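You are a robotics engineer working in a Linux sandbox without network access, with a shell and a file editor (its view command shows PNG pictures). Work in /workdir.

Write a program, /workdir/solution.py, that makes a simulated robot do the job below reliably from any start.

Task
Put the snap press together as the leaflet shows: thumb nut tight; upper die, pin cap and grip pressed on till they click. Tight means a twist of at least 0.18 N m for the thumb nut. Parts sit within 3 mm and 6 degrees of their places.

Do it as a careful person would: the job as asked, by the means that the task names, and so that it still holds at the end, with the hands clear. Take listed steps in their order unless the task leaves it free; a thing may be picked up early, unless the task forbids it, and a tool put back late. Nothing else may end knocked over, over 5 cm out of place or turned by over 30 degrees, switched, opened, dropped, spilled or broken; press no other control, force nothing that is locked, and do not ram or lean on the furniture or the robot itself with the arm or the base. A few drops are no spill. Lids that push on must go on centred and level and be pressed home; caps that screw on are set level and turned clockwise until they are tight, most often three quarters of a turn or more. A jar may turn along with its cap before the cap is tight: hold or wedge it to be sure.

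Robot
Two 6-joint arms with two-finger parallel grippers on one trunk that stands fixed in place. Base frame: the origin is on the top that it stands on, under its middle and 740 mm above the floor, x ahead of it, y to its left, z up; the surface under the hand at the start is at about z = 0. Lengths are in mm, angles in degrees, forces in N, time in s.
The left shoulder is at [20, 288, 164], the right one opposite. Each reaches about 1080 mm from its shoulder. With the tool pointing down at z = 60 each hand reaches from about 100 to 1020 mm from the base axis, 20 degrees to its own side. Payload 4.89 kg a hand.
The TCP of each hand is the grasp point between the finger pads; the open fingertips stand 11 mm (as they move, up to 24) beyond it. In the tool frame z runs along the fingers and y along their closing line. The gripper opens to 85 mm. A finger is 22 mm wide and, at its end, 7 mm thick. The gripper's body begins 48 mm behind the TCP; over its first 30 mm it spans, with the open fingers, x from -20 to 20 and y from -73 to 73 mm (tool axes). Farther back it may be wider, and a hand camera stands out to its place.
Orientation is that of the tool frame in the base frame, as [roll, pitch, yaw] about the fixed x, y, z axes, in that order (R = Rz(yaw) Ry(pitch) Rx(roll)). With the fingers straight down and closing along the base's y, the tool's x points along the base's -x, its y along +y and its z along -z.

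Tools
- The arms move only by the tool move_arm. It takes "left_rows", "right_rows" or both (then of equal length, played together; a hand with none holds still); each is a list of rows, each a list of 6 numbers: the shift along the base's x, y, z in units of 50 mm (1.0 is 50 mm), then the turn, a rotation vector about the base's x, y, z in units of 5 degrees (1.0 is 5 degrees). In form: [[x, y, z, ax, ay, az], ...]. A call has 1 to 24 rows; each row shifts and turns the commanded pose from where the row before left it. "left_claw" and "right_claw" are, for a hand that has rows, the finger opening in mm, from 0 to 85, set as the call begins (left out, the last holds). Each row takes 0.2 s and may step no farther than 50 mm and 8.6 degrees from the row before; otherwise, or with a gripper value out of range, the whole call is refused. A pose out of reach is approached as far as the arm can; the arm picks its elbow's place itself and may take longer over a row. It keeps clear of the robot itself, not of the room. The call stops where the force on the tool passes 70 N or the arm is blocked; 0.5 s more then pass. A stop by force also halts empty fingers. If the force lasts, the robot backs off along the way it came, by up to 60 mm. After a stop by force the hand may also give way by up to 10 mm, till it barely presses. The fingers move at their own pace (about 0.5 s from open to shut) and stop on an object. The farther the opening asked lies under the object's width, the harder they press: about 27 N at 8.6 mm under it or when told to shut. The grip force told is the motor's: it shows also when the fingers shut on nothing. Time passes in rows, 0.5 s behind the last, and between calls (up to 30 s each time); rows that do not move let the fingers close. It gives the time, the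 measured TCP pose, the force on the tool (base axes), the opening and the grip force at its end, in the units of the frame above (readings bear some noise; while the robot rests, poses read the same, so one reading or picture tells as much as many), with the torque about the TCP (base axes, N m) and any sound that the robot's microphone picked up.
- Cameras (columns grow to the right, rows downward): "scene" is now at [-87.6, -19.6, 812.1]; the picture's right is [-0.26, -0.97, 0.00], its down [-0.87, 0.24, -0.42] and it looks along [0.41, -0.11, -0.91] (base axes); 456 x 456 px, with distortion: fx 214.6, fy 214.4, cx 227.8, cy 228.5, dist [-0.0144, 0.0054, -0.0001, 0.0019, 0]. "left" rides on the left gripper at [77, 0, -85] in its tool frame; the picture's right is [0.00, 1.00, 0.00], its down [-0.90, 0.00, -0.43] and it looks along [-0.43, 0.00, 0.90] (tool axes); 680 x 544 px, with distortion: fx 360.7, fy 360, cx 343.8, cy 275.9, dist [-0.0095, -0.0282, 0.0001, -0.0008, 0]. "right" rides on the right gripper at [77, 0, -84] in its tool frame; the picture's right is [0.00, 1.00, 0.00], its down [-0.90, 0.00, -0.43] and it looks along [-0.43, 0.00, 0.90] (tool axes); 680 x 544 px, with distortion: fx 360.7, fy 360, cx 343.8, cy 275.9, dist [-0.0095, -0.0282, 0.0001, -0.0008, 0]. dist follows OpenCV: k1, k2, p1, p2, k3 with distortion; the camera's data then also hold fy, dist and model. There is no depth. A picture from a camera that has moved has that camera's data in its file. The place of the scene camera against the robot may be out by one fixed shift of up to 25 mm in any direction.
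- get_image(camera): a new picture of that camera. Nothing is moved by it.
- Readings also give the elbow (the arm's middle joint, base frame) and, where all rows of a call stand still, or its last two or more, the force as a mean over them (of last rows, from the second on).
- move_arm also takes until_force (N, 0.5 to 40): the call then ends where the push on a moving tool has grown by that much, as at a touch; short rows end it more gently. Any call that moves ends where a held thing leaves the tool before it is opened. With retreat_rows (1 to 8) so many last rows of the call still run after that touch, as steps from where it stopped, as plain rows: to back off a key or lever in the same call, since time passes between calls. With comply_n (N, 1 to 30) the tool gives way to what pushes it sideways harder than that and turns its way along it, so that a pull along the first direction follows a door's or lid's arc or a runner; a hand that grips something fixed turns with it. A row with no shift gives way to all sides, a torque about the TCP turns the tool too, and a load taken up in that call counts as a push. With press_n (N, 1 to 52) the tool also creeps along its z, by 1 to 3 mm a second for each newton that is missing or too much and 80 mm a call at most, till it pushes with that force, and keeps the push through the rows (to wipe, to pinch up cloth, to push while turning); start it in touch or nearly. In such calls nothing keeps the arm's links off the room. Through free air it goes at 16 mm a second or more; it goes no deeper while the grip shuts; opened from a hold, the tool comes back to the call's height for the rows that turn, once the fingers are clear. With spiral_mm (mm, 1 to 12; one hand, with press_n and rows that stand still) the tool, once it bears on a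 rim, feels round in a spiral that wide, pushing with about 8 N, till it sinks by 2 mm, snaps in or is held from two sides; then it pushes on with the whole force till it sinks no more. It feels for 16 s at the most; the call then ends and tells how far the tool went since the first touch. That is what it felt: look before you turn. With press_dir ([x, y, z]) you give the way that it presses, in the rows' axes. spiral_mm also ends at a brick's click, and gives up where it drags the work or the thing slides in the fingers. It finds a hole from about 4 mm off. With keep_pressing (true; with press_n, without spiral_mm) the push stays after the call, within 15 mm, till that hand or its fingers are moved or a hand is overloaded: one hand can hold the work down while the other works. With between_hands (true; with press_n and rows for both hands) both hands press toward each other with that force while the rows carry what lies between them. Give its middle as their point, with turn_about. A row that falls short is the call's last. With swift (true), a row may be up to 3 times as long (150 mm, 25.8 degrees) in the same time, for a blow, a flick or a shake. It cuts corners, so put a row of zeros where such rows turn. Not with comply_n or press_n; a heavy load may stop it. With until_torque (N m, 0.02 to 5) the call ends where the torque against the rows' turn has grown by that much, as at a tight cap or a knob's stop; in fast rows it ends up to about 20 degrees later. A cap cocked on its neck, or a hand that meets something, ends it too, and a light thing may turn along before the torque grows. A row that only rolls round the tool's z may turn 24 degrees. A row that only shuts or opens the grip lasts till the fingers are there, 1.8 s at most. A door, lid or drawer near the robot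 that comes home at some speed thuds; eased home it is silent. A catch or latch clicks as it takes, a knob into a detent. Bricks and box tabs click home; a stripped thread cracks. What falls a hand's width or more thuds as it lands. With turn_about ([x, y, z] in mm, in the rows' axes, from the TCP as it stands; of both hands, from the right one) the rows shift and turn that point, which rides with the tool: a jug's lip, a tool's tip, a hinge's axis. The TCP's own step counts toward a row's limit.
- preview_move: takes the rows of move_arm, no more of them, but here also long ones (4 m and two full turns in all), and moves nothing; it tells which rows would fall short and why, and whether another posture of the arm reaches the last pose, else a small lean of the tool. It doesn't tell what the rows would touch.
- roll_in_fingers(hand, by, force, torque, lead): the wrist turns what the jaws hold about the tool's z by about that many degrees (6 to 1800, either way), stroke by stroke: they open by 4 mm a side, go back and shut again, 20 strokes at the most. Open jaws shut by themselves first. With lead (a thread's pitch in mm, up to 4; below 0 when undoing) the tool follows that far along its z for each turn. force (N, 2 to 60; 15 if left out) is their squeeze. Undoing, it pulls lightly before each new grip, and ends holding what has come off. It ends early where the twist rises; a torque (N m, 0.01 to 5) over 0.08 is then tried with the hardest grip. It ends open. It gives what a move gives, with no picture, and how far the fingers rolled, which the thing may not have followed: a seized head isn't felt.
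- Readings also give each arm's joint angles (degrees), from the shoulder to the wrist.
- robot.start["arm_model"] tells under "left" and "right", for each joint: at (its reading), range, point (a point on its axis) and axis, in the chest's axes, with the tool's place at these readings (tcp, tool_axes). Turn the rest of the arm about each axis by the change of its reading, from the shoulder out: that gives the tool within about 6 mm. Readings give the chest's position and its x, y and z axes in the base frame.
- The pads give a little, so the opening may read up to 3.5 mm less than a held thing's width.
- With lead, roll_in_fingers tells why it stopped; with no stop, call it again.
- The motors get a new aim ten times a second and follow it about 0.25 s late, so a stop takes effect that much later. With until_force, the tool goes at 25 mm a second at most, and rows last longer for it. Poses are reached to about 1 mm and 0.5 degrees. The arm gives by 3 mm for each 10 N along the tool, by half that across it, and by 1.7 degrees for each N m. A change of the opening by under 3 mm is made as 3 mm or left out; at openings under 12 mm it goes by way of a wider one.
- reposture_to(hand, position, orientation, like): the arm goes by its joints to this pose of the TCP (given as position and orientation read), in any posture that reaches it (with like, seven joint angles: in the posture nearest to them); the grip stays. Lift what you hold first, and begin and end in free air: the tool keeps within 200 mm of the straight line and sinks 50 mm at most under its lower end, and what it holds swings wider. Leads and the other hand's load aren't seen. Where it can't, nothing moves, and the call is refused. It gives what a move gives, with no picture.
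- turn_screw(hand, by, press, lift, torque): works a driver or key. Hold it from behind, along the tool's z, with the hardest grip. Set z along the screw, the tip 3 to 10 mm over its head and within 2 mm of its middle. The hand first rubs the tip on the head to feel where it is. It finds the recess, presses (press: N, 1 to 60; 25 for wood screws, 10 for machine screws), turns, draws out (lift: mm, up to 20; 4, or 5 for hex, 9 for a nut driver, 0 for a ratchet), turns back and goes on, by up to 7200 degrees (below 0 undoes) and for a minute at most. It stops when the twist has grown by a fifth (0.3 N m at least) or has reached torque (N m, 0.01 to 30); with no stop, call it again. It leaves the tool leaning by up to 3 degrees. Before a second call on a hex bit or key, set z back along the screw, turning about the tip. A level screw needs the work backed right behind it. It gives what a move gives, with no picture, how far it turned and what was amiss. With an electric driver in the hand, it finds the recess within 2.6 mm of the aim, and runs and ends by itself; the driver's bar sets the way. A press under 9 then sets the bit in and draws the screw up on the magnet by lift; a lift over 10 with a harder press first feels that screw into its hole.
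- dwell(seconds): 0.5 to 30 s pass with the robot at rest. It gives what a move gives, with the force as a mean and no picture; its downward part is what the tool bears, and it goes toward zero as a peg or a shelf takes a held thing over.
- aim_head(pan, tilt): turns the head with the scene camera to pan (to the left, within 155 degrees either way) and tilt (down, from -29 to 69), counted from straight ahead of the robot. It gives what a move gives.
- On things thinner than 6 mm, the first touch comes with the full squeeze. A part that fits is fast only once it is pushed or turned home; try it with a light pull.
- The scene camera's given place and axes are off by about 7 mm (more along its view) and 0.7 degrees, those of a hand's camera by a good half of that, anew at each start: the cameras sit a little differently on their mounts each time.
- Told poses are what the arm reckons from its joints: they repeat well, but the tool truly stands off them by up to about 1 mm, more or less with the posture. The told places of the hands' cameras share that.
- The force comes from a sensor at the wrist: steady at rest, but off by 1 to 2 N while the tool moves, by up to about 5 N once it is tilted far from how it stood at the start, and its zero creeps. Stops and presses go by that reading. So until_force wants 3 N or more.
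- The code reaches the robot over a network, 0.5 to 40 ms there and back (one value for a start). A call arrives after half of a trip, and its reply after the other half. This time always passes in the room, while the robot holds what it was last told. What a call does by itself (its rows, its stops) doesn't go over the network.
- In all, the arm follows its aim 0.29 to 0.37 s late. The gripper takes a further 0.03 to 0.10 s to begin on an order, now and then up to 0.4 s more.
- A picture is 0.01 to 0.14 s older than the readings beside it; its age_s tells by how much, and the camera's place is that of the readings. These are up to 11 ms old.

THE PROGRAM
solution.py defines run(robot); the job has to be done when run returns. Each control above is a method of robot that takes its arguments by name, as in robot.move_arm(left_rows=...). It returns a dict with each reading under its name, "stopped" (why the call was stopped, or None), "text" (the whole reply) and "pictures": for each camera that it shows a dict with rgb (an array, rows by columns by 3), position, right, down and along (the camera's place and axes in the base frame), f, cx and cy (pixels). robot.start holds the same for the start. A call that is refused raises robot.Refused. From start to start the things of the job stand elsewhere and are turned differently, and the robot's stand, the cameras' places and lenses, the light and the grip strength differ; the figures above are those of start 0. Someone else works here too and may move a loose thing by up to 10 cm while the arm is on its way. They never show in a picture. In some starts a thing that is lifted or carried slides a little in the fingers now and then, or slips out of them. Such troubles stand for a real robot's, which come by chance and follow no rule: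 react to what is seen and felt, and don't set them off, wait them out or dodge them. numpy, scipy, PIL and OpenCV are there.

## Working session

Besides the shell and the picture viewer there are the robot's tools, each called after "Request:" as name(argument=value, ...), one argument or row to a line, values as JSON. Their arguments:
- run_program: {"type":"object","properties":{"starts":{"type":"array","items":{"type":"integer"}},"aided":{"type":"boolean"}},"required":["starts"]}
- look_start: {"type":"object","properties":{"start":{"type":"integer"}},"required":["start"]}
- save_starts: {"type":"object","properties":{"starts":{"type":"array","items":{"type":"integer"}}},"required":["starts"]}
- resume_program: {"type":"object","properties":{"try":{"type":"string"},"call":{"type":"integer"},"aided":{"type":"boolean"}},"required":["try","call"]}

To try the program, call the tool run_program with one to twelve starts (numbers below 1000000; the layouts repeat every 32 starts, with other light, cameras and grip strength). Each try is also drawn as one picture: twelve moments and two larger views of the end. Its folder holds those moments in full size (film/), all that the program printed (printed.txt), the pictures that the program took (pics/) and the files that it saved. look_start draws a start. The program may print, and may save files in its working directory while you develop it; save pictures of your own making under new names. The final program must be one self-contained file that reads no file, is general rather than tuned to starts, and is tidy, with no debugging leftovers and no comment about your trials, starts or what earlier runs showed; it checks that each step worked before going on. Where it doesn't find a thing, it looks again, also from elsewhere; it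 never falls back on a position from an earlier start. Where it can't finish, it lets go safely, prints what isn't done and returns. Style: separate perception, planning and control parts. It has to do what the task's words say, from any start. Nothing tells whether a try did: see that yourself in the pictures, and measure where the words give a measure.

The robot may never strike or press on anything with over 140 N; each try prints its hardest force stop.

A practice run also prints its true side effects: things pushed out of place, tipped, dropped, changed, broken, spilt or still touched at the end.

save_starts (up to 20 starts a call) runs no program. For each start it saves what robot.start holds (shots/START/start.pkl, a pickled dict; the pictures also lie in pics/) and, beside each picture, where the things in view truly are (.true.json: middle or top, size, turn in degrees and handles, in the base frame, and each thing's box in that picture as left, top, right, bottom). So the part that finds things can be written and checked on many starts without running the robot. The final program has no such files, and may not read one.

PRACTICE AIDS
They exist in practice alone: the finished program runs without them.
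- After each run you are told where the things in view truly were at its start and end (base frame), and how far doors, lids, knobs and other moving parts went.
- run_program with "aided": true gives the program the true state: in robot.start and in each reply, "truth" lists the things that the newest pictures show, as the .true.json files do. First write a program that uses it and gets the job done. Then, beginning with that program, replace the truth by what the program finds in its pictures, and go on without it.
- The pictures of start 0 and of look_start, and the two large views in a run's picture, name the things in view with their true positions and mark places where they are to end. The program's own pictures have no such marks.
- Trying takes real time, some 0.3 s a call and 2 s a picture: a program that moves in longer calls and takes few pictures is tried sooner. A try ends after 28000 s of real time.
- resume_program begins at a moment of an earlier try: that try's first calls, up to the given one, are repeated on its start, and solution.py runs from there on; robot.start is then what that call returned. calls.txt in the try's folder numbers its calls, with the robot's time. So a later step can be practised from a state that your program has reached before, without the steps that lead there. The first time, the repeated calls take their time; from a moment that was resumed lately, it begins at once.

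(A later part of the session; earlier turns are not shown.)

```bash
cd /workdir; cat src/f_workshop.py
```

```text
# =============================================================================
# The job
# =============================================================================

FOUND, SURE = 0.42, 0.55
PRESS_SHARPNESS = 0.3
LEAFLET_ZONE = Box((455, 800), (-700, 400), (0, 290)).solid
UNSEEN = LEAFLET_ZONE + Box((120, 460), (-700, 700), (0, 110)).solid


class Workshop:
    """What is known of the bench, and the two hands that look at it and move over it."""

    def __init__(self, robot):
        readings = dict(robot.start)
        self.hands = {side: Hand(robot, side, readings) for side in SIDES}
        self.things = {}
        self.mounted = []
        self.misses = collections.Counter()
        self.ruled_out = collections.defaultdict(list)
        self.clutter = UNSEEN

    @property
    def known(self):
        for hand in self.hands.values():
            if hand.load:
                hand.load.pose = hand.pose @ hand.held
        return list(self.things.values())

    @property
    def press(self):
        return self.things["press"]

    @property
    def boards(self):
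        return [self.things[name] for name in ("small board", "lever board") if name in self.things]

    @property
    def loose(self):
        return [thing for thing in self.known if thing.name in PARTS and thing.name not in self.mounted]

    @property
    def bench_ends(self):
        return BENCH_ENDS.solids.moved(shift(0, self.press.pose[1, 3], 0)) if "press" in self.things else Solids()

    def on_press(self, pose):
        """A pose as told in the frame of the press."""
        return inverse(self.press.pose) @ pose

    def move_press(self, pose, but=None):
        """Notes a new pose of the press, and with it of all that is mounted on it."""
        move = pose @ inverse(self.press.pose)
        for name in {"press", "press board", *self.mounted} - {but}:
            self.things[name].pose = move @ self.things[name].pose

    def next_part(self):
        return next((name for name in PARTS if name not in self.mounted), None)

    def other(self, hand):
        return next(other for other in self.hands.values() if other is not hand)

    def nearest_hand(self, point):
        return self.hands["left" if point[1] > self.press.pose[1, 3] else "right"]

    def obstacles(self, *without):
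        things = solids_of(thing for thing in self.known if thing not in without)
        return ROOM.solids + self.bench_ends + self.clutter + things

    def lasting_obstacles(self, hand, *without):
        """What is in a hand's way even when the other one has made room."""
        other = self.other(hand)
        return self.obstacles(*without) + arm_solids(other.side, self.parking(other), FULL_OPENING)

    def stopovers(self, thing):
        return stopovers(thing, self.press, self.boards, self.obstacles(thing))

    def space(self, hand, opening=None):
        other = self.other(hand)
        obstacles = self.obstacles(hand.load) + arm_solids(other.side, other.pose, other.opening)
        load = placed(hand.held, hand.load.model.balls) if hand.load else Shape.balls
        return Space(hand.side, obstacles, hand.opening if opening is None else opening, load=load)

    # --- Moving

    def withdraw(self, hand):
        """Takes a hand straight out into free air; where it meets something, it goes back and tries another way."""
        start, back = hand.pose, hand.pose @ shift(0, 0, -30)
        out = self.space(hand).way_out(start)
        if out is start:
            return
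        for goal in (out, shift(0, 0, 20) @ back, back, shift(0, 0, 30) @ start):
            if goal is not None:
                hand.aim = hand.pose
                if not hand.feel(goal):
                    return
                hand.line(start, 5)
        raise Trouble(f"the {hand.side} hand is caught")

    def parking(self, hand):
        """The tool pose at which a hand is out of the other one's way."""
        return shift(500, self.press.pose[1, 3] + 430 * SIDES[hand.side], 400) @ leaning(180, 0)

    def crosses(self, hand, goal, opening):
        """Takes a hand through free air, its fingers no wider apart than need be; tells whether there was a way."""
        if opening < hand.opening - 1 and self.space(hand, opening).hand_gap(hand.pose) > AMPLE_GAP:
            hand.rest(1, opening)
        if not any(map(hand.follow, self.space(hand).routes(hand.pose, goal))):
            return False
        if abs(opening - hand.opening) > 1 and not hand.load:
            hand.rest(1, opening)
        return True

    def goes(self, hand, goal, claw=None):
        """Takes a hand to a pose, or to the free air straight before it; tells whether there was a way."""
        other, opening = self.other(hand), hand.opening if claw is None else claw
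        beside = Space(hand.side, arm_solids(other.side, other.pose, other.opening), opening)
        end, joints = self.space(hand, opening).way_out(goal), arm_joints(hand.side, goal, LIMP)
        if end is None or joints is None or beside.gap(joints) < 4:
            return False
        self.withdraw(hand)
        return self.crosses(hand, end, opening)

    def park(self, hand):
        """Takes a hand out of the way; if the other one bars it, that one goes first."""
        if not self.goes(hand, self.parking(hand)):
            self.goes(self.other(hand), self.parking(self.other(hand)))
            self.travel(hand, self.parking(hand), give_way=False)

    def travel(self, hand, goal, claw=None, give_way=True):
        """Takes a hand to a pose, or to the free air straight before it; the other hand may have to give way."""
        if self.goes(hand, goal, claw):
            return
        if not give_way:
            raise Trouble(f"the {hand.side} arm finds no free way")
        self.park(self.other(hand))
        self.travel(hand, goal, claw, give_way=False)

    # --- Looking

    def look(self, hand):
        picture = hand.picture()
        grippers = [Thing(each.side, hand_model(round(each.opening), each is not hand), each.pose)
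                    for each in self.hands.values()]
        return View(picture, hand.camera, grippers, Thing("pads", pad_model(hand.opening), hand.pose))

    def look_from(self, hand, choices, keep_off=Solids()):
        """A view from the first of these tool poses that the hand can get to, in a list."""
        space = Space(hand.side, self.space(hand).obstacles + keep_off, FULL_OPENING)
        for pose in itertools.islice(filter(space.admits, choices), 4):
            if self.crosses(hand, pose, FULL_OPENING):
                return [self.look(hand)]
        return []

    def look_towards(self, hand, target, distance, heading, tilt):
        """A view of a place from about this distance and direction, in a list."""
        self.withdraw(hand)
        changes = sorted(itertools.product((0, 40), (0, -15, 15, -30, 30), (0, -10, 10)), key=np.linalg.norm)
        return self.look_from(hand, (viewpoint(target, *np.add((distance, heading, tilt), change))
                                     for change in changes))

    def look_at(self, hand, thing, eyes=(), distances=(170, 230), tilts=(40, 25), keep_off=Solids()):
        """The view of a thing that adds most to those from these places, in a list."""
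        self.withdraw(hand)
        other = self.other(hand)
        blockers = (solids_of(each for each in self.known if each.name != thing.name).grown(-1) + self.clutter
                    + arm_solids(other.side, other.pose, other.opening))
        return self.look_from(hand, viewpoints(hand.side, hand.pose, thing, blockers, eyes, distances, tilts), keep_off)

    def sweep(self, hand):
        """Views of the hand's half of the bench."""
        side = SIDES[hand.side]
        target = self.press.pose[:3, 3] + (0, 280 * side, 10)
        self.park(self.other(hand))
        return self.look_towards(hand, target, 330, 0, 30) + self.look_towards(hand, target, 330, 90 * side, 25)

    def circle(self, hand):
        """Views of the press from three sides."""
        target = self.press.pose[:3, 3] + 100 * UP
        return [view for distance, heading, tilt in ((270, 20, 20), (250, 80, 50), (250, 140, 35))
                for view in self.look_towards(hand, target, distance, -heading * SIDES[hand.side], tilt)]

    def add(self, name, model, views, region, upright_only=False, merit=FOUND):
        """Searches views for a thing, and keeps it if it is found."""
        tried = self.homes(name) + [thing.pose for thing in self.known if thing.name == name]
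        results = search(Thing(name, model, SAME), views, self.known, region, upright_only, tried)
        if results and results[0][0] > merit:
            self.things[name] = results[0][1]
        return name in self.things

    def find_press(self):
        views = []
        for ahead, aside, tilt in ((330, 240, 0), (300, 170, 15), (380, 280, 0)):
            for side, hand in self.hands.items():
                views += self.look_towards(hand, (ahead, aside * SIDES[side], 0), 440, 0, tilt)
            if self.add("press", PRESS, views, ((200, 480), (-300, 300), (PRESS.centre[2],) * 2), True):
                self.things["press board"] = Thing("press board", PRESS_BOARD, self.press.pose)
                return views
        raise Trouble("the press is not to be seen")

    def survey(self):
        """Finds the press, learns how the cameras sit, and takes stock of the bench."""
        self.things, self.clutter = {}, UNSEEN
        for hand in self.hands.values():
            hand.aim = hand.pose
            hand.line(shift(0, 0, 350 - hand.pose[2, 3]) @ hand.pose, 40)
        views, close = self.find_press(), []
        for hand in self.hands.values():
            views += self.sweep(hand)
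            close += self.circle(hand)
        if not calibrate(self.press, close, self.known):
            raise Trouble("the pictures of the press don't agree")
        self.things["press board"].pose = self.press.pose
        for view in views:
            view.refresh()
        self.take_stock(views + close)

    def look_round(self):
        """Looks anew at the press and the bench."""
        views, close = [], []
        for hand in self.hands.values():
            views += self.sweep(hand)
            close += self.circle(hand)
        self.track_press(close, self.hands["right"])
        self.take_stock(views + close)

    def take_stock(self, views):
        """Finds the leaflet, the boards, the loose parts and what else is in the way."""
        middle = self.press.pose[1, 3]
        at_home = [name for name in NESTED
                   if name not in self.mounted and (name not in self.things or self.is_at_home(self.things[name]))]
        for name, model, ahead in (("leaflet", LEAFLET, (450, 650)), ("small board", SMALL_BOARD, (220, 460)),
                                   ("lever board", LEVER_BOARD, (220, 460))):
            self.add(name, model, views, (ahead, (middle - 420, middle + 420), (model.centre[2],) * 2), True, 0.48)
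        self.things.update({name: Thing(name, MODELS[name], home) for name in at_home for home in self.homes(name)})
        for name in sorted(PARTS, key=lambda name: (MODELS[name].colour == "wire", -MODELS[name].radius)):
            if name not in self.mounted and not (name in at_home and name in self.things):
                self.add(name, MODELS[name], views, ((150, 490), (middle - 500, middle + 450), (8, 44)))
        self.clutter = heaps(views, self.known)
        if "leaflet" not in self.things:
            self.clutter += LEAFLET_ZONE

    def track_press(self, views, hand):
        """Corrects the pose of the press as the arm of the first view reckons; if it is gone, this hand seeks it."""
        press = self.press.at(shift(*self.press.pose[:2, 3], 0) @ turn(0, 0, rotation_vector(self.press.pose)[2]))
        seen = sightings(press, views, self.known)
        fit(seen, [(press, (3, 3, 0.7, 0.1, 0.1, 1.5))] + [(view, BETWEEN_ARMS) for view in views[1:]],
            (10, 6, 4, 3, 2))
        if sharpness(seen) > PRESS_SHARPNESS:
            self.move_press(press.pose)
            return
        x, y, z = press.centre
        views = [view for heading in (0, -60 * SIDES[hand.side])
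                 for view in self.look_towards(hand, (x, y, z), 400, heading, 25)]
        others = [thing for thing in self.known if thing.name not in ("press board", *self.mounted)]
        for merit, found in search(press, views, others, ((x - 130, x + 130), (y - 130, y + 130), (z, z)), True)[:1]:
            if merit > FOUND:
                self.move_press(found.pose)
        raise Trouble("the press has been moved")

    def check_press(self):
        """Has a free hand make sure, from well away, that the press is where it is thought to be."""
        for hand in self.hands.values():
            if not hand.load and (views := self.look_at(hand, self.press, distances=(300, 360), tilts=(35, 20))):
                self.track_press(views, hand)
                return

    def guesses(self, name, views):
        """Yields places to look for a part at: where it was, round about in these views, then anywhere."""
        thing, middle = Thing(name, MODELS[name], SAME), self.press.pose[1, 3]
        if name in self.things:
            thing = self.things.pop(name)
            thing.pose = landed(thing, self.obstacles())
            yield thing
            x, y, _ = thing.centre
            around = (x - 130, x + 130), (y - 130, y + 130), (8, 44)
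            yield from candidates(search(thing, views, self.known, around, ruled_out=self.ruled_out[name]), 1)
        first = self.nearest_hand(thing.centre)
        views = []
        for hand in (first, self.other(first)):
            views += self.sweep(hand) + self.circle(hand)
            everywhere = (0, 720), (middle - 640, middle + 640), (8, 44)
            certain = [other for other in self.known if other not in self.loose or self.is_at_home(other)]
            results = search(thing, views, certain, everywhere, tried=self.homes(name), ruled_out=self.ruled_out[name])
            yield from candidates(results, 3)

    def homes(self, name):
        """The pose of a part on its board, in a list, if it has a place there."""
        board, home = HOMES.get(name, (None, None))
        return [self.things[board].pose @ home] if board in self.things else []

    def is_at_home(self, thing):
        return any(thing.is_near(home, 7, 10) for home in self.homes(thing.name))

    def rivals(self, thing):
        """The other loose parts that are believed to be where this one is."""
        return [other for other in self.loose if np.linalg.norm(other.centre - thing.centre) < 12]

    def least_merit(self, thing):
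        """Grey parts have many look-alikes, so they have to show better, till they have been missed a few times."""
        doubtful = thing.model.colour == "grey" and not self.is_at_home(thing)
        return FOUND + doubtful * 0.03 * max(3 - self.misses[thing.name], 0)

    def finds(self, name):
        """Yields (merit, thing, views) for what looks like a part from close by; stops when one is sure."""
        seen = []
        for guess in self.guesses(name, seen):
            self.ruled_out[name].append(guess)
            for again in (False, True):
                views = self.close_ups(guess)
                seen += views
                if len(views) < 2:
                    break
                region = [(middle - reach, middle + reach) for middle, reach in zip(guess.centre, (20, 20, 12))]
                known = [other for other in self.known if other not in self.rivals(guess)]
                merit, guess = search(guess, views, known, region, tried=[guess.pose, *self.homes(name)])[0]
                if merit < 0.3:
                    break
                if merit > self.least_merit(guess):
                    yield merit, guess, views
                    if merit > SURE or self.is_at_home(guess) or (again and guess.model.is_round):
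                        return

    def locate(self, name):
        """Finds a loose part afresh; gives the views that show it.

        After a miss it turns to other places, and after the next one it begins anew.
        """
        last = {name: self.things[name]} if name in self.things else {}
        if self.misses[name] % 2 == 0:
            self.ruled_out[name].clear()
        for _, thing, views in by_score(self.finds(name), 1):
            for rival in self.rivals(thing):
                del self.things[rival.name]
            self.things[name] = thing
            self.clutter = self.clutter.without(thing.balls, 15)
            self.ruled_out[name].clear()
            return views
        self.things.update(last)
        self.misses[name] += 1
        raise Trouble(f"the {name} is not to be found")

    def close_ups(self, guess):
        """Two views of where a part is thought to be; they also correct the pose of the board that it is on."""
        self.things[guess.name], views = guess, []
        first = self.nearest_hand(guess.centre)
        for hand, alone in itertools.product((first, self.other(first)), (False, False, True, True)):
            if len(views) < 2:
                if alone:
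                    self.goes(self.other(hand), self.parking(self.other(hand)))
                views += self.look_at(hand, guess, [view.eye for view in views],
                                      (170, 230) if guess.model.radius < 50 else (210, 260))
        for board in self.boards:
            if np.linalg.norm(board.centre - guess.centre) < board.model.radius + 30:
                fit(sightings(board, views, self.known), [(board, (1, 1, 0, 0, 0, 0.5))])
        del self.things[guess.name]
        return views
```

```bash
cd /workdir; cat src/g_job.py
```

```text
ATTEMPTS = 9
SEEN_WELL = 0.3
TIGHT, FIRM = 0.24, 0.42
SEAT_PLAY = 3.5
SEAT_PLAYS = {"thumb nut": 1.2, "return spring": 2.5}


class Assembly:
    """The steps of the leaflet.

    stance is the tool pose that was last tried.  When a step keeps failing,
    the room that the camera took there is shunned, so that the plan changes.
    When there is no plan, daring tells how much closer the hands may come to things.
    """

    def __init__(self, shop):
        self.shop = shop
        self.clicked = set()
        self.stance, self.shunned, self.daring = SAME, Solids(), 0
        self.taken_at = {}

    # --- Places

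    def braces(self, helper, name, place, obstacles):
        back, point = BACKS[name]
        return braces(helper.side, carry(self.shop.things[back].pose, point), -place.way, obstacles)

    def place_of(self, name):
        """Where a part is to be let go; for the nut that is the start of the thread."""
        shop, part = self.shop, PARTS[name]
        seat = part.seat @ shift(0, 0, THREAD_LENGTH * (name == "thumb nut"))
        place = Place(shop.things[part.host], seat, seat[:3, 2] * part.lead)
        if name not in BACKS:
            return place
        return replace(place, helpers={
            shop.other(helper).side: arm_solids(helper.side, brace, 0).moved(SAME, -14)
            for helper in shop.hands.values()
            for brace in itertools.islice(self.braces(helper, name, place, shop.obstacles()), 1)})

    def obstacles(self, hand, thing):
        return self.shop.lasting_obstacles(hand, thing).moved(SAME, self.daring) + self.shunned

    def suited(self, hand, place):
        """A place as turned to suit the way the load is held, or None if there is no such turn."""
        obstacles = self.obstacles(hand, hand.load).moved(SAME, 1)
        setting = plan_seat(hand.load.name, hand.side, hand.handle, hand.held, place, obstacles)
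        return setting and setting[1]

    def next_move(self, thing, fringe, place):
        shop = self.shop
        near = shop.nearest_hand(thing.centre)
        obstacles = {hand.side: self.obstacles(hand, thing) for hand in (near, shop.other(near))}
        if move := plan_move(thing, fringe, place, shop.stopovers(thing), obstacles):
            return move
        if len(self.shunned.rows):
            self.shunned = Solids()
        elif self.daring < 2:
            self.daring += 1
        else:
            raise Trouble(f"there is no way to take the {thing.name}")
        return self.next_move(thing, fringe, place)

    def sits(self, name, place):
        thing = self.shop.things[name]
        if name == "thumb nut" and thing.is_near(place.pose @ shift(0, 0, -THREAD_LENGTH * 0.7), 3, 6):
            return True
        return self.is_at(thing, place.pose) and (name not in BACKS or name in self.clicked)

    def is_at(self, thing, pose):
        """What has clicked is home on its host, and may have swung with it."""
        return thing.is_near(pose, *((8, 10) if thing.name in self.clicked else (3, 6)))

    # --- Taking parts and letting them go

    def pick(self, hand, thing, handle, grasp, views, lift):
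        shop = self.shop
        self.stance = thing.pose @ grasp
        shop.travel(hand, thing.pose @ grasp, handle.width + PICK_PLAY)
        for _ in range(2):
            views.append(shop.look(hand))
            if not follow_up(thing, views, shop.known):
                raise Trouble(f"the {thing.name} has been moved")
            hand.creep(thing.pose @ grasp)
            hand.settle(thing.pose @ grasp)
        hand.grip()
        if thing.name not in self.taken_at or thing.centre[2] < PLATE_TOP:
            self.taken_at[thing.name] = hand.pose
        hand.load, hand.handle = thing, handle
        hand.held = as_gripped(thing.model, handle, inverse(hand.pose) @ thing.pose)
        if not hand.holds or hand.feel(shift(*lift) @ hand.pose, 12):
            self.release(hand)
            raise Trouble(f"the {thing.name} didn't come with the fingers")

    def release(self, hand):
        thing = hand.load
        thing.pose = hand.pose @ hand.held
        hand.load = None
        hand.rest(1, claw=max(hand.opening, hand.handle.width) + RELEASE_PLAY)
        self.shop.withdraw(hand)

    def lay_down(self, hand, spots=()):
        """Puts the load down at the first of these places, or of any others, that suits the way it is held.

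        Failing that, the hand feels its way back down to where it took the load.
        """
        shop = self.shop
        origin = Place(shop.press, shop.on_press(self.taken_at[hand.load.name] @ hand.held), 70 * UP)
        spots = itertools.chain(spots, shop.stopovers(hand.load))
        spot = next(filter(None, (self.suited(hand, spot) for spot in spots)), origin)
        self.stance = hand.carrying(spot.poised)
        shop.travel(hand, self.stance)
        self.slide(hand, spot, 4)
        self.release(hand)

    def fetch(self, name, place):
        """Gives a hand that holds a part in a way that suits its place, or None if the part sits there already."""
        shop = self.shop
        for _ in range(5):
            for hand in shop.hands.values():
                if hand.load and hand.load.name == name and self.suited(hand, place):
                    return hand
                if hand.load:
                    self.lay_down(hand)
            views, thing = shop.locate(name), shop.things[name]
            if name == "return spring" and thing.pose[2, 2] < -0.3:
                thing.pose = thing.about_centre(turn(180, 0, 0)).pose
            if self.sits(name, place):
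                return None
            side, handle, grasp, goal = self.next_move(thing, fringe_of(thing, views, shop.known), place)
            self.pick(shop.hands[side], thing, handle, grasp, views, place.way_back(thing))
            if goal is not place:
                self.lay_down(shop.hands[side], [goal])
        raise Trouble(f"the {name} can't be taken in a way that suits its place")

    # --- Lining up

    def gauge(self, hand, place, views):
        """Measures how the load sits in the fingers, and where its host is, most of all where they are to meet."""
        shop, thing, host, known = self.shop, hand.load, place.host, self.shop.known
        shop.track_press(views, shop.other(hand))
        pinch = hand.pose @ shift(0, 0, fingertip(hand.opening) - 8)
        thing.pose = slid(thing, pinch, views, known)
        press, mate = shop.press.at(shop.press.pose), host.at(host.pose)
        seen = sightings(press, views, known) + sightings(thing, views, known)
        freedoms = [(thing, IN_FINGERS, pinch), (press, (1, 1, 0.5, 0.05, 0.05, 0.5))]
        if host is not shop.press:
            seen += sightings(mate, views, known)
            freedoms.append((mate, (0.7, 0.7, 0.7, 1.5, 1.5, 0 if host.model.is_round else 1.5), host.pose))
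        fit(seen, freedoms + [(view, BETWEEN_ARMS) for view in views[1:]], (10, 6, 4, 3, 2, 2), place.poised[:3, 3])
        if sharpness(sightings(thing, views, known)) > SEEN_WELL:
            hand.held = inverse(hand.pose) @ thing.pose
            shop.move_press(press.pose)
            if host is not shop.press:
                host.pose = mate.pose

    def measure(self, hand, place):
        """Has both hands look at the load by its place."""
        shop, thing = self.shop, hand.load
        views = [shop.look(hand)]
        at_seat = arm_solids(hand.side, hand.carrying(place.pose), hand.opening + RELEASE_PLAY)
        eyes = [thing.centre + hand.pose[:3, :3] @ way for way in ((1, 0, 0), (1, 0, 1), (0, 0, 1), (1, 0, -1))]
        for _ in range(2):
            views += shop.look_at(shop.other(hand), thing, eyes, (170, 210, 260), (75, 60, 45, 30), at_seat)
            eyes = [views[-1].eye]
        self.gauge(hand, place, views)

    def line_up(self, hand, place):
        """Brings the load before its place and measures it there; gives the place as turned to suit the grasp."""
        for _ in range(3):
            turned = self.suited(hand, place)
            if turned is None:
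                break
            self.stance = hand.carrying(turned.poised)
            self.shop.travel(hand, hand.carrying(turned.poised))
            if hand.feel(hand.carrying(turned.poised)):
                hand.line(shift(*-8 * turned.way) @ hand.pose, 4)
            self.measure(hand, turned)
            if hand.load.at(hand.pose @ hand.held).is_near(turned.poised, 5, 5):
                hand.settle(hand.carrying(turned.poised))
                return turned
        raise Trouble(f"the {hand.load.name} can't be lined up as it is held")

    # --- Putting parts in

    def depth_left(self, hand, place):
        return (place.pose - hand.pose @ hand.held)[:3, 3] @ place.way

    def slide(self, hand, place, force=6):
        """Moves the load along its way in till it meets something; gives how far it is from the seat."""
        hand.line(shift(*2.5 * place.way) @ hand.carrying(place.pose), 2.5, until_force=force)
        return self.depth_left(hand, place)

    def back_off(self, hand, place):
        """Draws the load back the way it went in; tells whether it came."""
        hand.aim = start = hand.pose
        stuck = hand.feel(shift(*(self.depth_left(hand, place) - np.linalg.norm(place.entry)) * place.way) @ start)
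        if stuck:
            hand.line(start, 5)
        return not stuck

    def insert(self, hand, place):
        """Slides the load up to its seat; where it catches, it feels round for the way in."""
        for _ in range(4):
            caught = self.slide(hand, place)
            if caught < SEAT_PLAYS.get(hand.load.name, SEAT_PLAY):
                return
            hand.play([hand.aim] * 2, press_n=8, press_dir=place.way.tolist(), spiral_mm=3)
            left = self.depth_left(hand, place)
            if left > caught - 1.2:
                break
            place = place.at(shift(*left * place.way) @ hand.pose @ hand.held)
        if left > SEAT_PLAY:
            raise Trouble(f"the {hand.load.name} doesn't go in")

    def insert_lever(self, hand, place):
        """Lowers the lever into the fork; where it catches on a cheek, it tries a little to the side."""
        for aside in (0, 0.6, -0.6, 0, 1.1, -1.1, 1.6, -1.6, 2.1, -2.1):
            tried = place.at(place.pose @ shift(aside, 0, 0))
            hand.settle(hand.carrying(tried.poised))
            if self.slide(hand, tried, 4) < SEAT_PLAY:
                return
        raise Trouble("the press lever doesn't go in")

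    def brace(self, hand, place):
        """Sets the other hand's shut fingertips behind what takes this one's load."""
        shop, helper = self.shop, self.shop.other(hand)
        obstacles = shop.space(helper).obstacles + arm_solids(hand.side, hand.carrying(place.pose), hand.opening)
        brace = next(self.braces(helper, hand.load.name, place, obstacles), None)
        if brace is None:
            raise Trouble(f"there is no room for both hands at the {hand.load.name}")
        poised = hand.aim
        helper.rest(1, claw=0)
        shop.travel(helper, brace)
        helper.creep(brace)
        if not np.allclose(hand.aim, poised):
            shop.travel(hand, poised, give_way=False)
            hand.creep(poised)
        if not helper.line(shift(*-(BRACE_LEAD + 9) * place.way) @ brace, 1.5, until_force=3):
            raise Trouble(f"the {helper.side} hand has missed the {BACKS[hand.load.name][0]}")

    def press_home(self, hand, place):
        """Pushes the load on against the other hand till it clicks."""
        self.brace(hand, place)
        helper, way = self.shop.other(hand), place.way
        stay, free, clicks = helper.pose, hand.force, hand.clicks
        self.insert(hand, place)
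        while hand.clicks == clicks and (free - hand.force) @ way < 36 and self.depth_left(hand, place) > -5:
            yielded = (helper.pose - stay)[:3, 3] @ way
            drive({hand: [shift(*way) @ hand.aim] * 3, helper: [shift(*-(0.5 + yielded) * way) @ helper.aim] * 3})
        if hand.clicks > clicks:
            self.clicked.add(hand.load.name)
        drive({hand: [hand.pose] * 2, helper: [shift(*share * way) @ stay for share in (0, 3)]})
        if hand.load.name not in self.clicked:
            raise Trouble(f"the {hand.load.name} doesn't click")

    def straighten(self, hand, lever):
        """Swings the lever, by the grip on it, into the middle of the play that it has in the fork."""
        pivot = self.shop.press.pose @ PARTS[lever.name].seat
        x, y, _ = carry(inverse(pivot) @ hand.pose @ hand.held, hand.load.model.centre)
        hand.feel(pivot @ turn(0, 0, -math.degrees(math.atan2(x, -y))) @ inverse(pivot) @ hand.pose)
        lever.pose = pivot

    def inspect(self, name, pose):
        """Makes sure, from two sides or more, that a part which was let go has this pose."""
        shop, thing = self.shop, self.shop.things[name]
        views, believed, on_press = [shop.look(hand) for hand in shop.hands.values()], thing.pose, shop.on_press(pose)
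        for hand in (*shop.hands.values(), *shop.hands.values(), None):
            thing.pose, press = believed, shop.press.at(shop.press.pose)
            freedoms = [(thing, (2, 2, 2, 1.5, 1.5, 0 if thing.model.is_round else 1.5)), (press, (2, 2, 0, 0, 0, 1))]
            fit(sightings(thing, views, shop.known) + sightings(press, views, shop.known),
                freedoms + [(view, BETWEEN_ARMS) for view in views], (6, 4, 3, 2))
            sights = [view.eye - thing.centre for view in views
                      if sharpness(sightings(thing, [view], shop.known)) > SEEN_WELL]
            if (any(20 < angle_between(*pair) < 160 for pair in itertools.combinations(sights, 2))
                    and self.is_at(thing, press.pose @ on_press)):
                shop.move_press(press.pose, but=name)
                return
            if hand:
                views += shop.look_at(hand, thing, [view.eye for view in views], tilts=(70, 50, 30))
        raise Trouble(f"the {name} doesn't sit at its place")

    def mount(self, name):
        """Puts a part on the press."""
        place = self.place_of(name)
        hand = self.fetch(name, place)
        if hand is None:
            return
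        place = self.line_up(hand, place)
        put_in = self.press_home if name in BACKS else self.insert_lever if name == "press lever" else self.insert
        try:
            put_in(hand, place)
        except Trouble:
            if name in self.clicked or not hand.holds or not self.back_off(hand, place):
                self.release(hand)
            raise
        if name == "lever grip":
            self.straighten(hand, place.host)
        self.release(hand)
        self.shop.withdraw(self.shop.other(hand))
        self.inspect(name, place.pose)

    # --- The thumb nut

    def stroke(self, hand, poses, twist):
        """Turns the nut through these poses and goes back.

        Gives the angle after which the twist was reached or the nut stood tight (infinite if neither),
        and how far aside the nut seems to be from where it was taken to be.
        """
        free = hand.force
        hand.grip()
        if abs(hand.opening - KNURL.width) > 3.5:
            hand.rest(1, claw=KNURL.width + RELEASE_PLAY)
            raise Trouble("the fingers missed the thumb nut")
        push = hand.force - free
        reached = hand.play(poses[1:], until_torque=twist)
        push, borne = push + hand.force, hand.twist
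        hand.rest(1, claw=KNURL.width + RELEASE_PLAY)
        push, borne = push - hand.force, borne - hand.twist
        got_to = np.argmin([angle_between(pose[:3, 1], hand.pose[:3, 1]) for pose in poses])
        hand.play(poses[got_to::-1])
        angle = got_to * angle_between(poses[0][:3, 1], poses[1][:3, 1])
        return angle if reached or abs(borne) > TIGHT else math.inf, push * (0.06, 0.06, 0)

    def tighten(self, name):
        """Screws the nut down till it resists from the start of a stroke, then firmly home."""
        shop = self.shop
        nut, seat = shop.things[name], shop.press.pose @ PARTS[name].seat
        hand, poses = max(((hand, plan_stroke(hand.side, seat, self.obstacles(hand, nut)))
                           for hand in shop.hands.values()), key=lambda plan: len(plan[1]))
        if len(poses) < 7:
            self.shunned = Solids()
            raise Trouble(f"there is no room to turn the {name}")
        self.stance = poses[0]
        shop.travel(hand, poses[0], KNURL.width + RELEASE_PLAY)
        hand.creep(poses[0])
        resisted = 0
        for _ in range(4000 // (STROKE_STEP * (len(poses) - 1))):
            angle, aside = self.stroke(hand, poses, TIGHT)
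            poses = [shift(*aside) @ pose for pose in poses]
            hand.play(poses[:1])
            resisted = resisted + 1 if angle < 40 else max(resisted - 1, 0)
            slow = [between(a, b, share / 4) for a, b in zip(poses[:6], poses[1:]) for share in range(4)]
            if angle < 40 and self.stroke(hand, slow, FIRM)[0] < math.inf or resisted == 5:
                nut.pose = seat
                shop.withdraw(hand)
                self.inspect(name, seat)
                return
        raise Trouble(f"the {name} doesn't get tight")

    # --- The whole

    def recover(self):
        """Brings both hands into free air; they open on what they have lost or what holds fast."""
        for hand in self.shop.hands.values():
            hand.relax()
            if hand.load and not (hand.holds and attempt(self.shop.withdraw, hand)):
                self.release(hand)
            self.shop.withdraw(hand)

    def empty_hands(self):
        self.recover()
        for hand in self.shop.hands.values():
            if hand.load:
                self.lay_down(hand)

    def review(self):
        """Takes a fresh look at the bench, and strikes the last parts off the list if they no longer sit."""
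        shop = self.shop
        self.empty_hands()
        shop.look_round()
        for name in shop.mounted[::-1]:
            try:
                self.inspect(name, shop.things[name].pose)
                return
            except Trouble:
                shop.mounted.remove(name)

    def step(self, name, failures):
        """Does a step of the leaflet that has failed so many times before."""
        if failures:
            self.recover()
            self.shop.check_press()
        self.daring = 0
        if failures < 2:
            self.shunned = Solids()
        else:
            self.shunned += Box((70, 110), (-22, 22), (-125, -80), frame=self.stance).solid
        self.mount(name)
        if name == "thumb nut":
            self.tighten(name)
        self.shop.mounted.append(name)

    def assemble(self):
        """Follows the leaflet till it is done or a step keeps failing."""
        failures = collections.Counter()
        for name in iter(self.shop.next_part, None):
            if failures[name] == ATTEMPTS:
                return
            if not attempt(self.step, name, failures[name]):
                failures[name] += 1
                if failures[name] in (3, 6):
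                    attempt(self.review)

    def stand_clear(self):
        """Puts down what is still held, and takes the hands away from the press."""
        attempt(self.empty_hands)
        for hand in self.shop.hands.values():
            attempt(self.shop.park, hand)


def attempt(action, *arguments):
    """Tells whether an action went through; if not, prints why."""
    try:
        action(*arguments)
        return True
    except Exception as trouble:
        print(f"Trouble: {trouble}.")
        return False


def run(robot):
    shop = Workshop(robot)
    job = Assembly(shop)
    if any(attempt(shop.survey) for _ in range(3)):
        job.assemble()
        job.stand_clear()
    left = [name for name in PARTS if name not in shop.mounted]
    print("Not done: " + ", ".join(left) + "." if left else "The snap press is put together.")
```

```bash
cd /workdir; cat src/d_planning.py
```

```text
# =============================================================================
# Planning
# =============================================================================

TRAVEL_GAP = 14.0
FREE_GAP = 22.0
LEAST_GAP, AMPLE_GAP = 1.2, 3.0
LIFT = 32.0
PICK_PLAY, RELEASE_PLAY = 11, 8
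JOINT_LEVERS = np.array([800, 900, 700, 400, 320, 130]) * math.pi / 180
EASY_JOINTS = np.array([20, 0, 100, 100, 90, 0])
LIMP = 12.0
DICE = np.random.default_rng(0)


def arm_solids(side, pose, opening):
    """An arm with its hand as an obstacle for the other one."""
    links = arm_chain(side, arm_joints(side, pose, LIMP))[1]
    rods = [Rod(a - unit(b - a) * radius * 0.8, b + unit(b - a) * radius * 0.8, radius).solid for a, b, radius in links]
    return Solids.union(rods).moved(SAME, -12) + hand_model(round(opening)).solids.moved(pose, -3)


def pad_balls(opening):
    """The faces of the finger pads."""
    tip = fingertip(opening)
    return np.vstack([Box((-11, 11), (y, y), (tip - 37.5, tip), grid=4.5).balls for y in (-opening / 2, opening / 2)])


@functools.lru_cache(maxsize=None)
def hand_balls(opening, play=0):
    """The skin of the hand, with a margin that grows with the distance from the fingertips.

    With play, it takes in the fingers both at the opening and so much wider.
    """
    balls = np.vstack([hand_model(opening + play).balls, pad_balls(opening) if play else Shape.balls])
    balls[:, 3] += np.clip(-balls[:, 2] / 20, 0, 4)
    return balls


class Space:
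    """The room that one arm has among a set of obstacles."""

    def __init__(self, side, obstacles, opening, play=0, load=Shape.balls):
        """load holds the balls, in the tool frame, of a part that is carried."""
        self.side, self.obstacles = side, obstacles
        self.balls = np.vstack([hand_balls(round(opening), play), load])

    def hand_gap(self, pose, cap=30.0):
        return self.obstacles.clearance(placed(pose, self.balls), cap)

    def arm_gap(self, joints, cap=30.0):
        """The gap of the links; it also shrinks as the arm folds up so far that the robot would refuse."""
        pose, links = arm_chain(self.side, joints)
        chains = [rod_balls(*link) for link in links]
        gap = self.obstacles.clearance(np.vstack(chains[1:] + [chains[0][3:]]), cap)
        hand = placed(pose, np.array([(0, 0, -120, 45), (0, 0, -60, 70), (0, 0, 0, 50), (80, 0, -100, 28)]))
        for moving, fixed, least in ((hand, chains[0], 25), (np.vstack(chains[4:]), chains[0], 14),
                                     (hand, chains[2], 8)):
            apart = np.linalg.norm(moving[:, None, :3] - fixed[None, :, :3], axis=2) - moving[:, 3:] - fixed[:, 3]
            gap = min(gap, TRAVEL_GAP + 3 * (apart.min() - least))
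        return gap

    def gap(self, joints, cap=30.0):
        return min(self.hand_gap(arm_chain(self.side, joints)[0], cap), self.arm_gap(joints, cap))

    def admits_arm(self, pose):
        joints = arm_joints(self.side, pose)
        return joints is not None and self.arm_gap(joints, TRAVEL_GAP + 1) > TRAVEL_GAP

    def admits(self, pose):
        """Whether the tool at this pose is in reach and in free air."""
        return self.admits_arm(pose) and self.hand_gap(pose) > TRAVEL_GAP

    def way_out(self, pose, wanted=FREE_GAP):
        """The pose in free air to which the roomiest straight way leads from this one, or None."""
        gap = self.hand_gap(pose)
        if gap >= wanted:
            return pose
        back = -pose[:3, 2]
        level = unit(back * (1, 1, 0))
        best, least_cost = None, math.inf
        for way in map(unit, (back, UP, back + UP, level, level + back, (0, -1, 0), (0, 1, 0), (-1, 0, 0), (1, 0, 0),
                              (0, -2, 1))):
            cost = 0.0
            for gone in range(5, 160, 5):
                there = shift(*gone * way) @ pose
                room = self.hand_gap(there)
                cost += 1 / max(room, 0.5) ** 2
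                if room < np.clip(gap, -2, 2) - 0.5 - (FREE_GAP - wanted) / 7 or cost >= 0.9 * least_cost:
                    break
                if room >= wanted:
                    if self.admits_arm(there):
                        best, least_cost = there, cost
                    break
        return self.way_out(pose, wanted - 7) if best is None and wanted > TRAVEL_GAP else best

    def _is_free(self, a, b):
        """Whether a straight move of the joints keeps its distance, as far as its ends allow."""
        length, gap_a, gap_b = np.linalg.norm((b - a) * JOINT_LEVERS) + 1e-6, self.gap(a), self.gap(b)
        gone = 0.0
        while gone < length:
            need = min(TRAVEL_GAP, gap_a - 1 + 0.05 * gone, gap_b - 1 + 0.05 * (length - gone))
            gap = self.gap(a + (b - a) * gone / length, 70)
            if gap < need:
                return False
            gone += max(5.0, gap - need / 2)
        return True

    def _leads_on(self, a, b):
        """Whether the arm can go straight on to a posture that is in free air, or at least roomier."""
        return self.gap(b) > min(TRAVEL_GAP + 2, self.gap(a) + 1) and self._is_free(a, b)

    def _stand_offs(self, joints):
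        """Paths that lead from a posture by lifting or drawing back the tool."""
        pose = arm_chain(self.side, joints)[0]
        postures = (arm_joints(self.side, shift(0, 0, up) @ pose @ shift(0, 0, -back), 4) for up, back in
                    ((50, 0), (0, 50), (60, 50), (0, 110), (130, 0), (120, 80), (220, 0), (220, 60)))
        return [[joints]] + [[joints, posture] for posture in postures
                             if posture is not None and self._leads_on(joints, posture)]

    def _joined(self, heads, tails):
        """Grows two sets of paths at random till they meet; gives the whole path, or None."""
        def nearest(paths, posture):
            return min(paths, key=lambda path: np.linalg.norm((path[-1] - posture) * JOINT_LEVERS))

        for _ in range(700):
            own, others = sorted((heads, tails), key=lambda paths: len(paths) * DICE.random())
            a, b = (paths[DICE.integers(len(paths))][-1] for paths in (own, others))
            aim = np.clip(a + (b - a) * DICE.random() ** 2 + DICE.normal(0, 160, 6) / JOINT_LEVERS, *JOINT_RANGE.T)
            path = nearest(own, aim)
            via = path[-1] + (aim - path[-1]) * DICE.choice((0.15, 0.4, 1))
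            if self._leads_on(path[-1], via):
                own.append(path + [via])
                if self._is_free(via, nearest(others, via)[-1]):
                    return nearest(heads, via) + nearest(tails, via)[::-1]
        return None

    def _shortened(self, path):
        if len(path) < 2:
            return path
        skip = next(k for k in range(len(path) - 1, 0, -1) if k == 1 or self._is_free(path[0], path[k]))
        return path[:1] + self._shortened(path[skip:])

    def routes(self, start, goal):
        """Yields a few lists of postures that lead clear of everything from one tool pose to another."""
        first, last = arm_joints(self.side, start, LIMP), arm_joints(self.side, goal, 4)
        if first is None or last is None or self.gap(last) < AMPLE_GAP:
            return
        if self._is_free(first, last):
            yield [first, last]
        heads, tails = self._stand_offs(first), self._stand_offs(last)
        pairs = sorted(itertools.product(heads, tails),
                       key=lambda pair: np.abs(np.diff(pair[0] + pair[1][::-1], axis=0)).max(1).sum())
        yield from itertools.islice((head + tail[::-1] for head, tail in pairs if self._is_free(head[-1], tail[-1])), 2)
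        if path := self._joined(heads, tails):
            yield self._shortened(path)


def strain(side, pose):
    """How far from an easy posture the arm is at a tool pose; infinite if it is out of reach."""
    joints = arm_joints(side, pose)
    if joints is None:
        return math.inf
    spare = np.abs(JOINT_RANGE - joints[:, None]).min()
    return float((((joints - EASY_JOINTS) / (150, 150, 150, 130, 80, 250)) ** 2).sum() + ramp(spare, 20, 0))


def viewpoint(target, distance, heading, tilt, roll=180):
    """The tool pose from which the hand's camera sees a target well clear of the fingers."""
    return (shift(*target) @ leaning(heading, tilt, roll) @ shift(0, 0, -distance)
            @ turn(0, 15, 0) @ shift(*-CAMERA_PLACE))


def viewpoints(side, start, thing, blockers, eyes, distances, tilts):
    """Tool poses for a look at a thing, the best first.

    A good one shows much of it, from another side than the eyes that have seen
    it already, and is near the pose at which the tool starts.
    """
    now = arm_joints(side, start, LIMP)
    rated = []
    for distance, tilt, heading, roll in itertools.product(distances, tilts, range(0, 360, 15), (180, 0)):
        pose = viewpoint(thing.centre, distance, heading, tilt, roll)
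        joints = arm_joints(side, pose)
        if joints is None:
            continue
        eye = carry(pose, CAMERA_PLACE)
        points = carry(thing.pose, thing.model.outline(carry(inverse(thing.pose), eye))[:, :3])
        shown = 1 - blockers.in_line(thing.centre, eye, thing.model.radius).hide(points, eye).mean()
        novelty = min([math.sin(math.radians(angle_between(eye - thing.centre, other - thing.centre)))
                       for other in eyes], default=1)
        worth = shown * min(novelty, 0.9) * distances[0] / distance
        rated.append((worth - 0.0012 * np.abs(joints - now).max() - 0.03 * strain(side, pose), pose))
    return [pose for _, pose in by_score(rated, len(rated))]


def grasps_on(model, handle):
    """The ways to take a part by one handle, as (quality, tool pose in the handle's frame)."""
    tip, hand = fingertip(handle.width), hand_model(round(handle.width + 4))
    first, last = handle.span
    line = np.outer(np.arange(first + 0.25, last, 0.5), UP)
    skin, centre = placed(inverse(handle.frame), model.balls), carry(inverse(handle.frame), model.centre)
    heights = spread(first - 3, last + 6, max(min(2.5, model.radius / 8), (last - first) / 6))
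    slants, found = [slant for slant in range(0, 151, 5) if slant % 10 == 0 or abs(slant - handle.slant) == 5], {}
    for slant, height, depth in itertools.product(slants, heights, (-3.5, -2, 0, 1.5, 3, 5.5, 8, 11, 15)):
        grasp = shift(0, 0, height) @ leaning(0, slant) @ shift(0, 0, depth + handle.depth - tip)
        across, _, along = carry(inverse(grasp), line).T
        insets = np.minimum(10 - np.abs(across), tip - 1 - handle.depth - along)
        on_pad = (insets > 0) & (along > tip - 30 + handle.depth)
        length = 0.5 * on_pad.sum()
        if (length >= 4 and hand.solids.clearance(placed(inverse(grasp), skin), 1) > 0
                and model.solids.clearance(placed(handle.frame @ grasp @ shift(0, 0, 2), hand.balls), 1) > 0):
            leverage = 0 if model.is_round else abs(line[on_pad, 2].mean() - centre[2])
            flaws = (handle.flaw + abs(slant - handle.slant) / 120 + 0.01 * abs(across[on_pad].mean())
                     + 0.004 * depth + 0.012 * leverage)
            quality = min(length / min(last - first, 18), 1) + 0.6 * min(insets[on_pad].max() / 7, 1) - flaws
            found[slant, round(grasp[0, 3]), round(grasp[2, 3])] = quality, grasp
    return found.values()


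@dataclass(frozen=True, eq=False)
class Grasp:
    """A way to hold a part: poses are the tool's on the part, one for each turn that a round part allows."""
    quality: float
    handle: Handle
    poses: np.ndarray


@functools.lru_cache(maxsize=1)
def grasps(name):
    """The ways to hold a part, the best first."""
    model, found = MODELS[name], []
    for handle in PARTS[name].handles:
        for (quality, hold), roll in itertools.product(grasps_on(model, handle), (SAME, turn(0, 0, 180))):
            poses = handle.frame @ spins(name) @ hold @ roll
            found += [Grasp(quality, handle, alike) for alike in ([poses] if model.is_round else poses[:, None])]
    return sorted(found, key=lambda grasp: -grasp.quality)


@functools.lru_cache(maxsize=None)
def spins(name):
    """The turns about its handle that make no difference to the fingers."""
    return np.array([turn(0, 0, angle) for angle in range(0, 360, 10 if MODELS[name].is_round else 180)])


def best_stance(space, choices, passes):
    """Of some tool poses, the roomiest and easiest one as (score, index), or None.

    passes are the shifts of that pose through which the tool has to get as well.
    """
    hopeful = np.flatnonzero(choices[:, 2, 3] - TOOL_LENGTH * choices[:, 2, 2] > 60)
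    for balls, reach in ((space.balls[space.balls[:, 2] > 15][::2], 40), (space.balls[::9], 200)):
        if not len(hopeful):
            return None
        points = balls[:, :3] @ choices[hopeful, :3, :3].transpose(0, 2, 1) + choices[hopeful, None, :3, 3]
        close = space.obstacles.near(choices[:, :3, 3].mean(0), reach + np.ptp(choices[:, :3, 3], axis=0).max() / 2)
        gaps = close.distances(points.reshape(-1, 3)).min(0, initial=99).reshape(-1, len(balls)) - balls[:, 3]
        hopeful = hopeful[gaps.min(1) >= LEAST_GAP]
    best = None
    for effort, index in sorted((0.15 * strain(space.side, choices[index]), index) for index in hopeful):
        if effort == math.inf or (best is not None and best[0] >= 1 - effort):
            break
        stops = [way @ choices[index] for way in (SAME, *passes)]
        gaps = list(itertools.takewhile(lambda gap: gap >= LEAST_GAP,
                                        (space.hand_gap(stop, AMPLE_GAP) for stop in stops)))
        if len(gaps) < len(stops):
            continue
        score = 0.5 + 0.25 * (min(gaps) + np.mean(gaps)) / AMPLE_GAP - effort
        if (best is None or score > best[0]) and all(map(space.admits_arm, (stops[0], stops[-1]))):
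            score -= 0.15 * (1 - space.arm_gap(arm_joints(space.side, stops[0]), 50) / 50)
            best = max(best or (score, index), (score, index))
    return best


def as_gripped(model, handle, held):
    """The pose of a part in the tool frame, once the pads have squared and centred it."""
    frame = held @ handle.frame
    middle = carry(frame, (0, 0, np.clip(carry(inverse(frame), (0, 0, 17))[2], *handle.span)))
    across = frame[:3, 1] * np.sign(frame[1, 1])
    if model.is_round:
        across = unit(np.array([0, 1, 0]) - frame[1, 2] * frame[:3, 2])
    squared = turn(*unit(cross(across, (0, 1, 0))) * angle_between(across, (0, 1, 0)))
    return shift(middle[0], 0, middle[2]) @ squared @ shift(*-middle) @ held


@dataclass(frozen=True)
class Place:
    """Where a part is to go.

    seat is its pose on the host, and entry leads from there, in the host's
    axes, to where the part is still clear of the host.  helpers tells, for
    each hand that may bring the part, what room the other one needs there.
    """
    host: Thing
    seat: np.ndarray
    entry: np.ndarray
    helpers: dict = field(default_factory=lambda: {side: Solids() for side in SIDES})

    @property
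    def pose(self):
        return self.host.pose @ self.seat

    @property
    def poised(self):
        return self.host.pose @ shift(*self.entry) @ self.seat

    @property
    def way(self):
        """The direction in which the part goes in."""
        return -unit(self.host.pose[:3, :3] @ self.entry)

    def at(self, pose):
        return replace(self, seat=inverse(self.host.pose) @ pose)

    def way_back(self, thing):
        """The shift that frees a part: back along its way in if it has got part of that way, else upward."""
        back = (self.poised - thing.pose)[:3, 3]
        on_way = np.linalg.norm(cross(back, self.way)) < 2.5 and 0 < -back @ self.way < np.linalg.norm(self.entry) + 3
        return self.way * (back @ self.way) if on_way else LIFT * UP


def plan_seat(name, side, handle, held, place, obstacles):
    """Of the turns that a part may have at its place, the best as it is held: (score, place), or None."""
    if side not in place.helpers:
        return None
    seats = place.pose @ (spins(name) if MODELS[name].is_round else SAME[None])
    way_in = [shift(*share * place.host.pose[:3, :3] @ place.entry) for share in (0.5, 1)]
    space = Space(side, obstacles + place.helpers[side], handle.width, RELEASE_PLAY)
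    stance = best_stance(space, seats @ inverse(held), way_in)
    return stance and (stance[0], place.at(seats[stance[1]]))


def takings(name, side, pose, obstacles, fringe=Solids()):
    """A function that gives the best stance for taking a part at this pose with a grasp.

    The fringe is what else lies by the part: the pads should keep away from it, so as not to pinch it too.
    """
    spaces = {handle: Space(side, obstacles, handle.width, PICK_PLAY) for handle in PARTS[name].handles}
    pads = {handle: pad_balls(handle.width + PICK_PLAY) for handle in spaces}

    @functools.cache
    def taking(grasp):
        stance = best_stance(spaces[grasp.handle], pose @ grasp.poses, [shift(0, 0, LIFT)])
        if stance is None:
            return None
        room = fringe.clearance(placed(pose @ grasp.poses[stance[1]], pads[grasp.handle]), 12)
        return stance[0] - 0.12 * (12 - room), stance[1]

    return taking


def settings(name, side, place, obstacles):
    """A function that gives the best stance for setting a part at this place with a grasp."""
    return functools.cache(lambda grasp: plan_seat(
        name, side, grasp.handle, as_gripped(MODELS[name], grasp.handle, inverse(grasp.poses[0])), place, obstacles))


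def best_grasp(name, first, second, is_fit):
    """The grasp that is best for two such functions and passes a last test, or None."""
    best, best_score = None, -math.inf
    for grasp in grasps(name):
        if grasp.quality + 1.75 < best_score:
            break
        if first(grasp) and grasp.quality + first(grasp)[0] + 0.9 > best_score and second(grasp):
            score = grasp.quality + first(grasp)[0] + second(grasp)[0]
            if score > best_score and is_fit(grasp):
                best, best_score = grasp, score
    return best


@dataclass(frozen=True)
class Stopover(Place):
    """A place to lay a part down at; rest is its pose when it has been let go and lies flat."""
    rest: np.ndarray = None


def stopovers(thing, press, boards, obstacles):
    """Yields places on the boards, then on the bench, where there is room to lay a part down."""
    def lying(lean):
        part = thing.at(turn(0, 90, 0) if thing.model.is_round else turn(*lean * thing.model.length_axis))
        return shift(*-part.centre[:2], 1.5 - part.balls[:, 2].min()) @ part.pose

    areas = [(board, (-70, 70), ys, BOARD_TOP) for board in boards for ys in ((0, 60), (-60, 0))]
    areas += [(press, (-100, 120), (150 * side, 480 * side), 0) for side in (1, -1)]
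    areas.sort(key=lambda area: np.linalg.norm(carry(area[0].pose, (0, np.mean(area[2]), 0)) - thing.centre))
    for host, xs, ys, level in sorted(areas, key=lambda area: area[0] is press):
        tall = obstacles.above(level + 2)
        spots = np.array(list(itertools.product(spread(*xs, 10), spread(*ys, 10), [level])))
        room = np.minimum(tall.distances(carry(host.pose, spots)).min(0), thing.model.radius + 40)
        spot = spots[(room - 0.02 * np.linalg.norm(carry(host.pose, spots) - thing.centre, axis=1)).argmax()]
        for yaw in (90, 45, 135, 270, 315, 225, 0, 180):
            frame = shift(*spot) @ turn(0, 0, yaw)
            rest = host.pose @ frame @ lying(0)
            if tall.clearance(thing.at(rest).balls) > 8:
                for lean in (0,) if thing.model.is_round else (0, -LEAN, LEAN, 55):
                    yield Stopover(host, frame @ lying(lean), 8 * UP, rest=rest)


def landed(thing, obstacles):
    """The pose of a thing when it has come straight down on what is under it."""
    pose = thing.pose
    while (gap := obstacles.clearance(thing.at(pose).balls)) > 5:
        pose = shift(0, 0, -gap) @ pose
    return pose


def rested(thing, obstacles):
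    """The pose of a thing when it is set exactly on what it is close above."""
    gap = obstacles.clearance(thing.balls)
    return shift(0, 0, -gap) @ thing.pose if abs(gap) < 2 else thing.pose


def plan_move(thing, fringe, place, spots, obstacles):
    """The side, handle, tool pose on the part and goal for the next move of a part, or None.

    obstacles holds what is in the way of each arm, the better placed one first.
    The goal is the place asked for or, if no grasp serves both for taking and
    for setting the part, one of the spots from which one does.
    """
    name, ground = thing.name, obstacles["left"]
    take = {side: takings(name, side, rested(thing, ground), solids, fringe) for side, solids in obstacles.items()}
    mount = {side: settings(name, side, place, solids) for side, solids in obstacles.items()}

    def move(side, grasp, goal):
        return side, grasp.handle, grasp.poses[take[side](grasp)[1]], goal

    def gets_at(side, grasp):
        space = Space(side, obstacles[side], grasp.handle.width + PICK_PLAY)
        return space.way_out(thing.pose @ grasp.poses[take[side](grasp)[1]]) is not None

    @functools.cache
    def gets_there(side, grasp):
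        held = as_gripped(thing.model, grasp.handle, inverse(grasp.poses[0]))
        space = Space(side, obstacles[side], grasp.handle.width, load=placed(held, thing.model.balls))
        before = space.way_out(mount[side](grasp)[1].poised @ inverse(held))
        return before is not None and space.admits(before)

    def leads_on(spot, side):
        retake = takings(name, side, rested(thing.at(spot.rest), ground), obstacles[side])
        return any(mount[side](grasp) and retake(grasp) and gets_there(side, grasp) for grasp in grasps(name))

    for side in obstacles:
        grasp = best_grasp(name, mount[side], take[side], lambda each: gets_there(side, each) and gets_at(side, each))
        if grasp:
            return move(side, grasp, place)
    for spot, side in itertools.product(spots, obstacles):
        grasp = best_grasp(name, take[side], settings(name, side, spot, obstacles[side]),
                           functools.partial(gets_at, side))
        if grasp and any(leads_on(spot, other) for other in obstacles):
            return move(side, grasp, spot)
    return None


BRACE_LEAD = 7.0


def braces(side, point, push, obstacles):
    """Yields tool poses just short of where the shut fingertips push on a point, the best first."""
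    space, tips = Space(side, obstacles, 0), np.array([(x, y, fingertip(0)) for x in (-8, 8) for y in (-5, 5)])
    rated = []
    for slant, heading, roll in itertools.product((0, 20, 35, 50, 65), range(0, 360, 30), (0, 90, 180, 270)):
        pose = pointing(-push) @ leaning(heading, slant, roll)
        depths = carry(pose, tips) @ push
        foremost = carry(pose, tips[depths > depths.max() - 0.5].mean(0))
        pose = shift(*point - foremost - BRACE_LEAD * push) @ pose
        rated.append((-slant / 150 - 0.15 * strain(side, pose), pose))
    for _, pose in by_score(rated, len(rated)):
        if space.admits_arm(pose) and space.hand_gap(pose) > 4 and space.admits(pose @ shift(0, 0, -25)):
            yield pose


STROKE_STEP = 7


def plan_stroke(side, seat, obstacles):
    """The tool poses of the longest clockwise stroke that a hand can make with the thumb nut."""
    space = Space(side, obstacles, KNURL.width, RELEASE_PLAY)
    best = []
    for slant, roll in itertools.product((25, 35), (0, 180)):
        hold = shift(0, 0, 9 + slant / 8) @ leaning(0, slant, roll) @ shift(0, 0, 5 - fingertip(KNURL.width))
        poses = [seat @ turn(0, 0, -angle) @ hold for angle in range(-119, 120, STROKE_STEP)]
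        for free, stroke in itertools.groupby(poses, lambda pose: space.hand_gap(pose, 4) > 2.5
                                              and space.admits_arm(pose)):
            best = max(best, list(stroke) if free else [], key=len)
    return best
```

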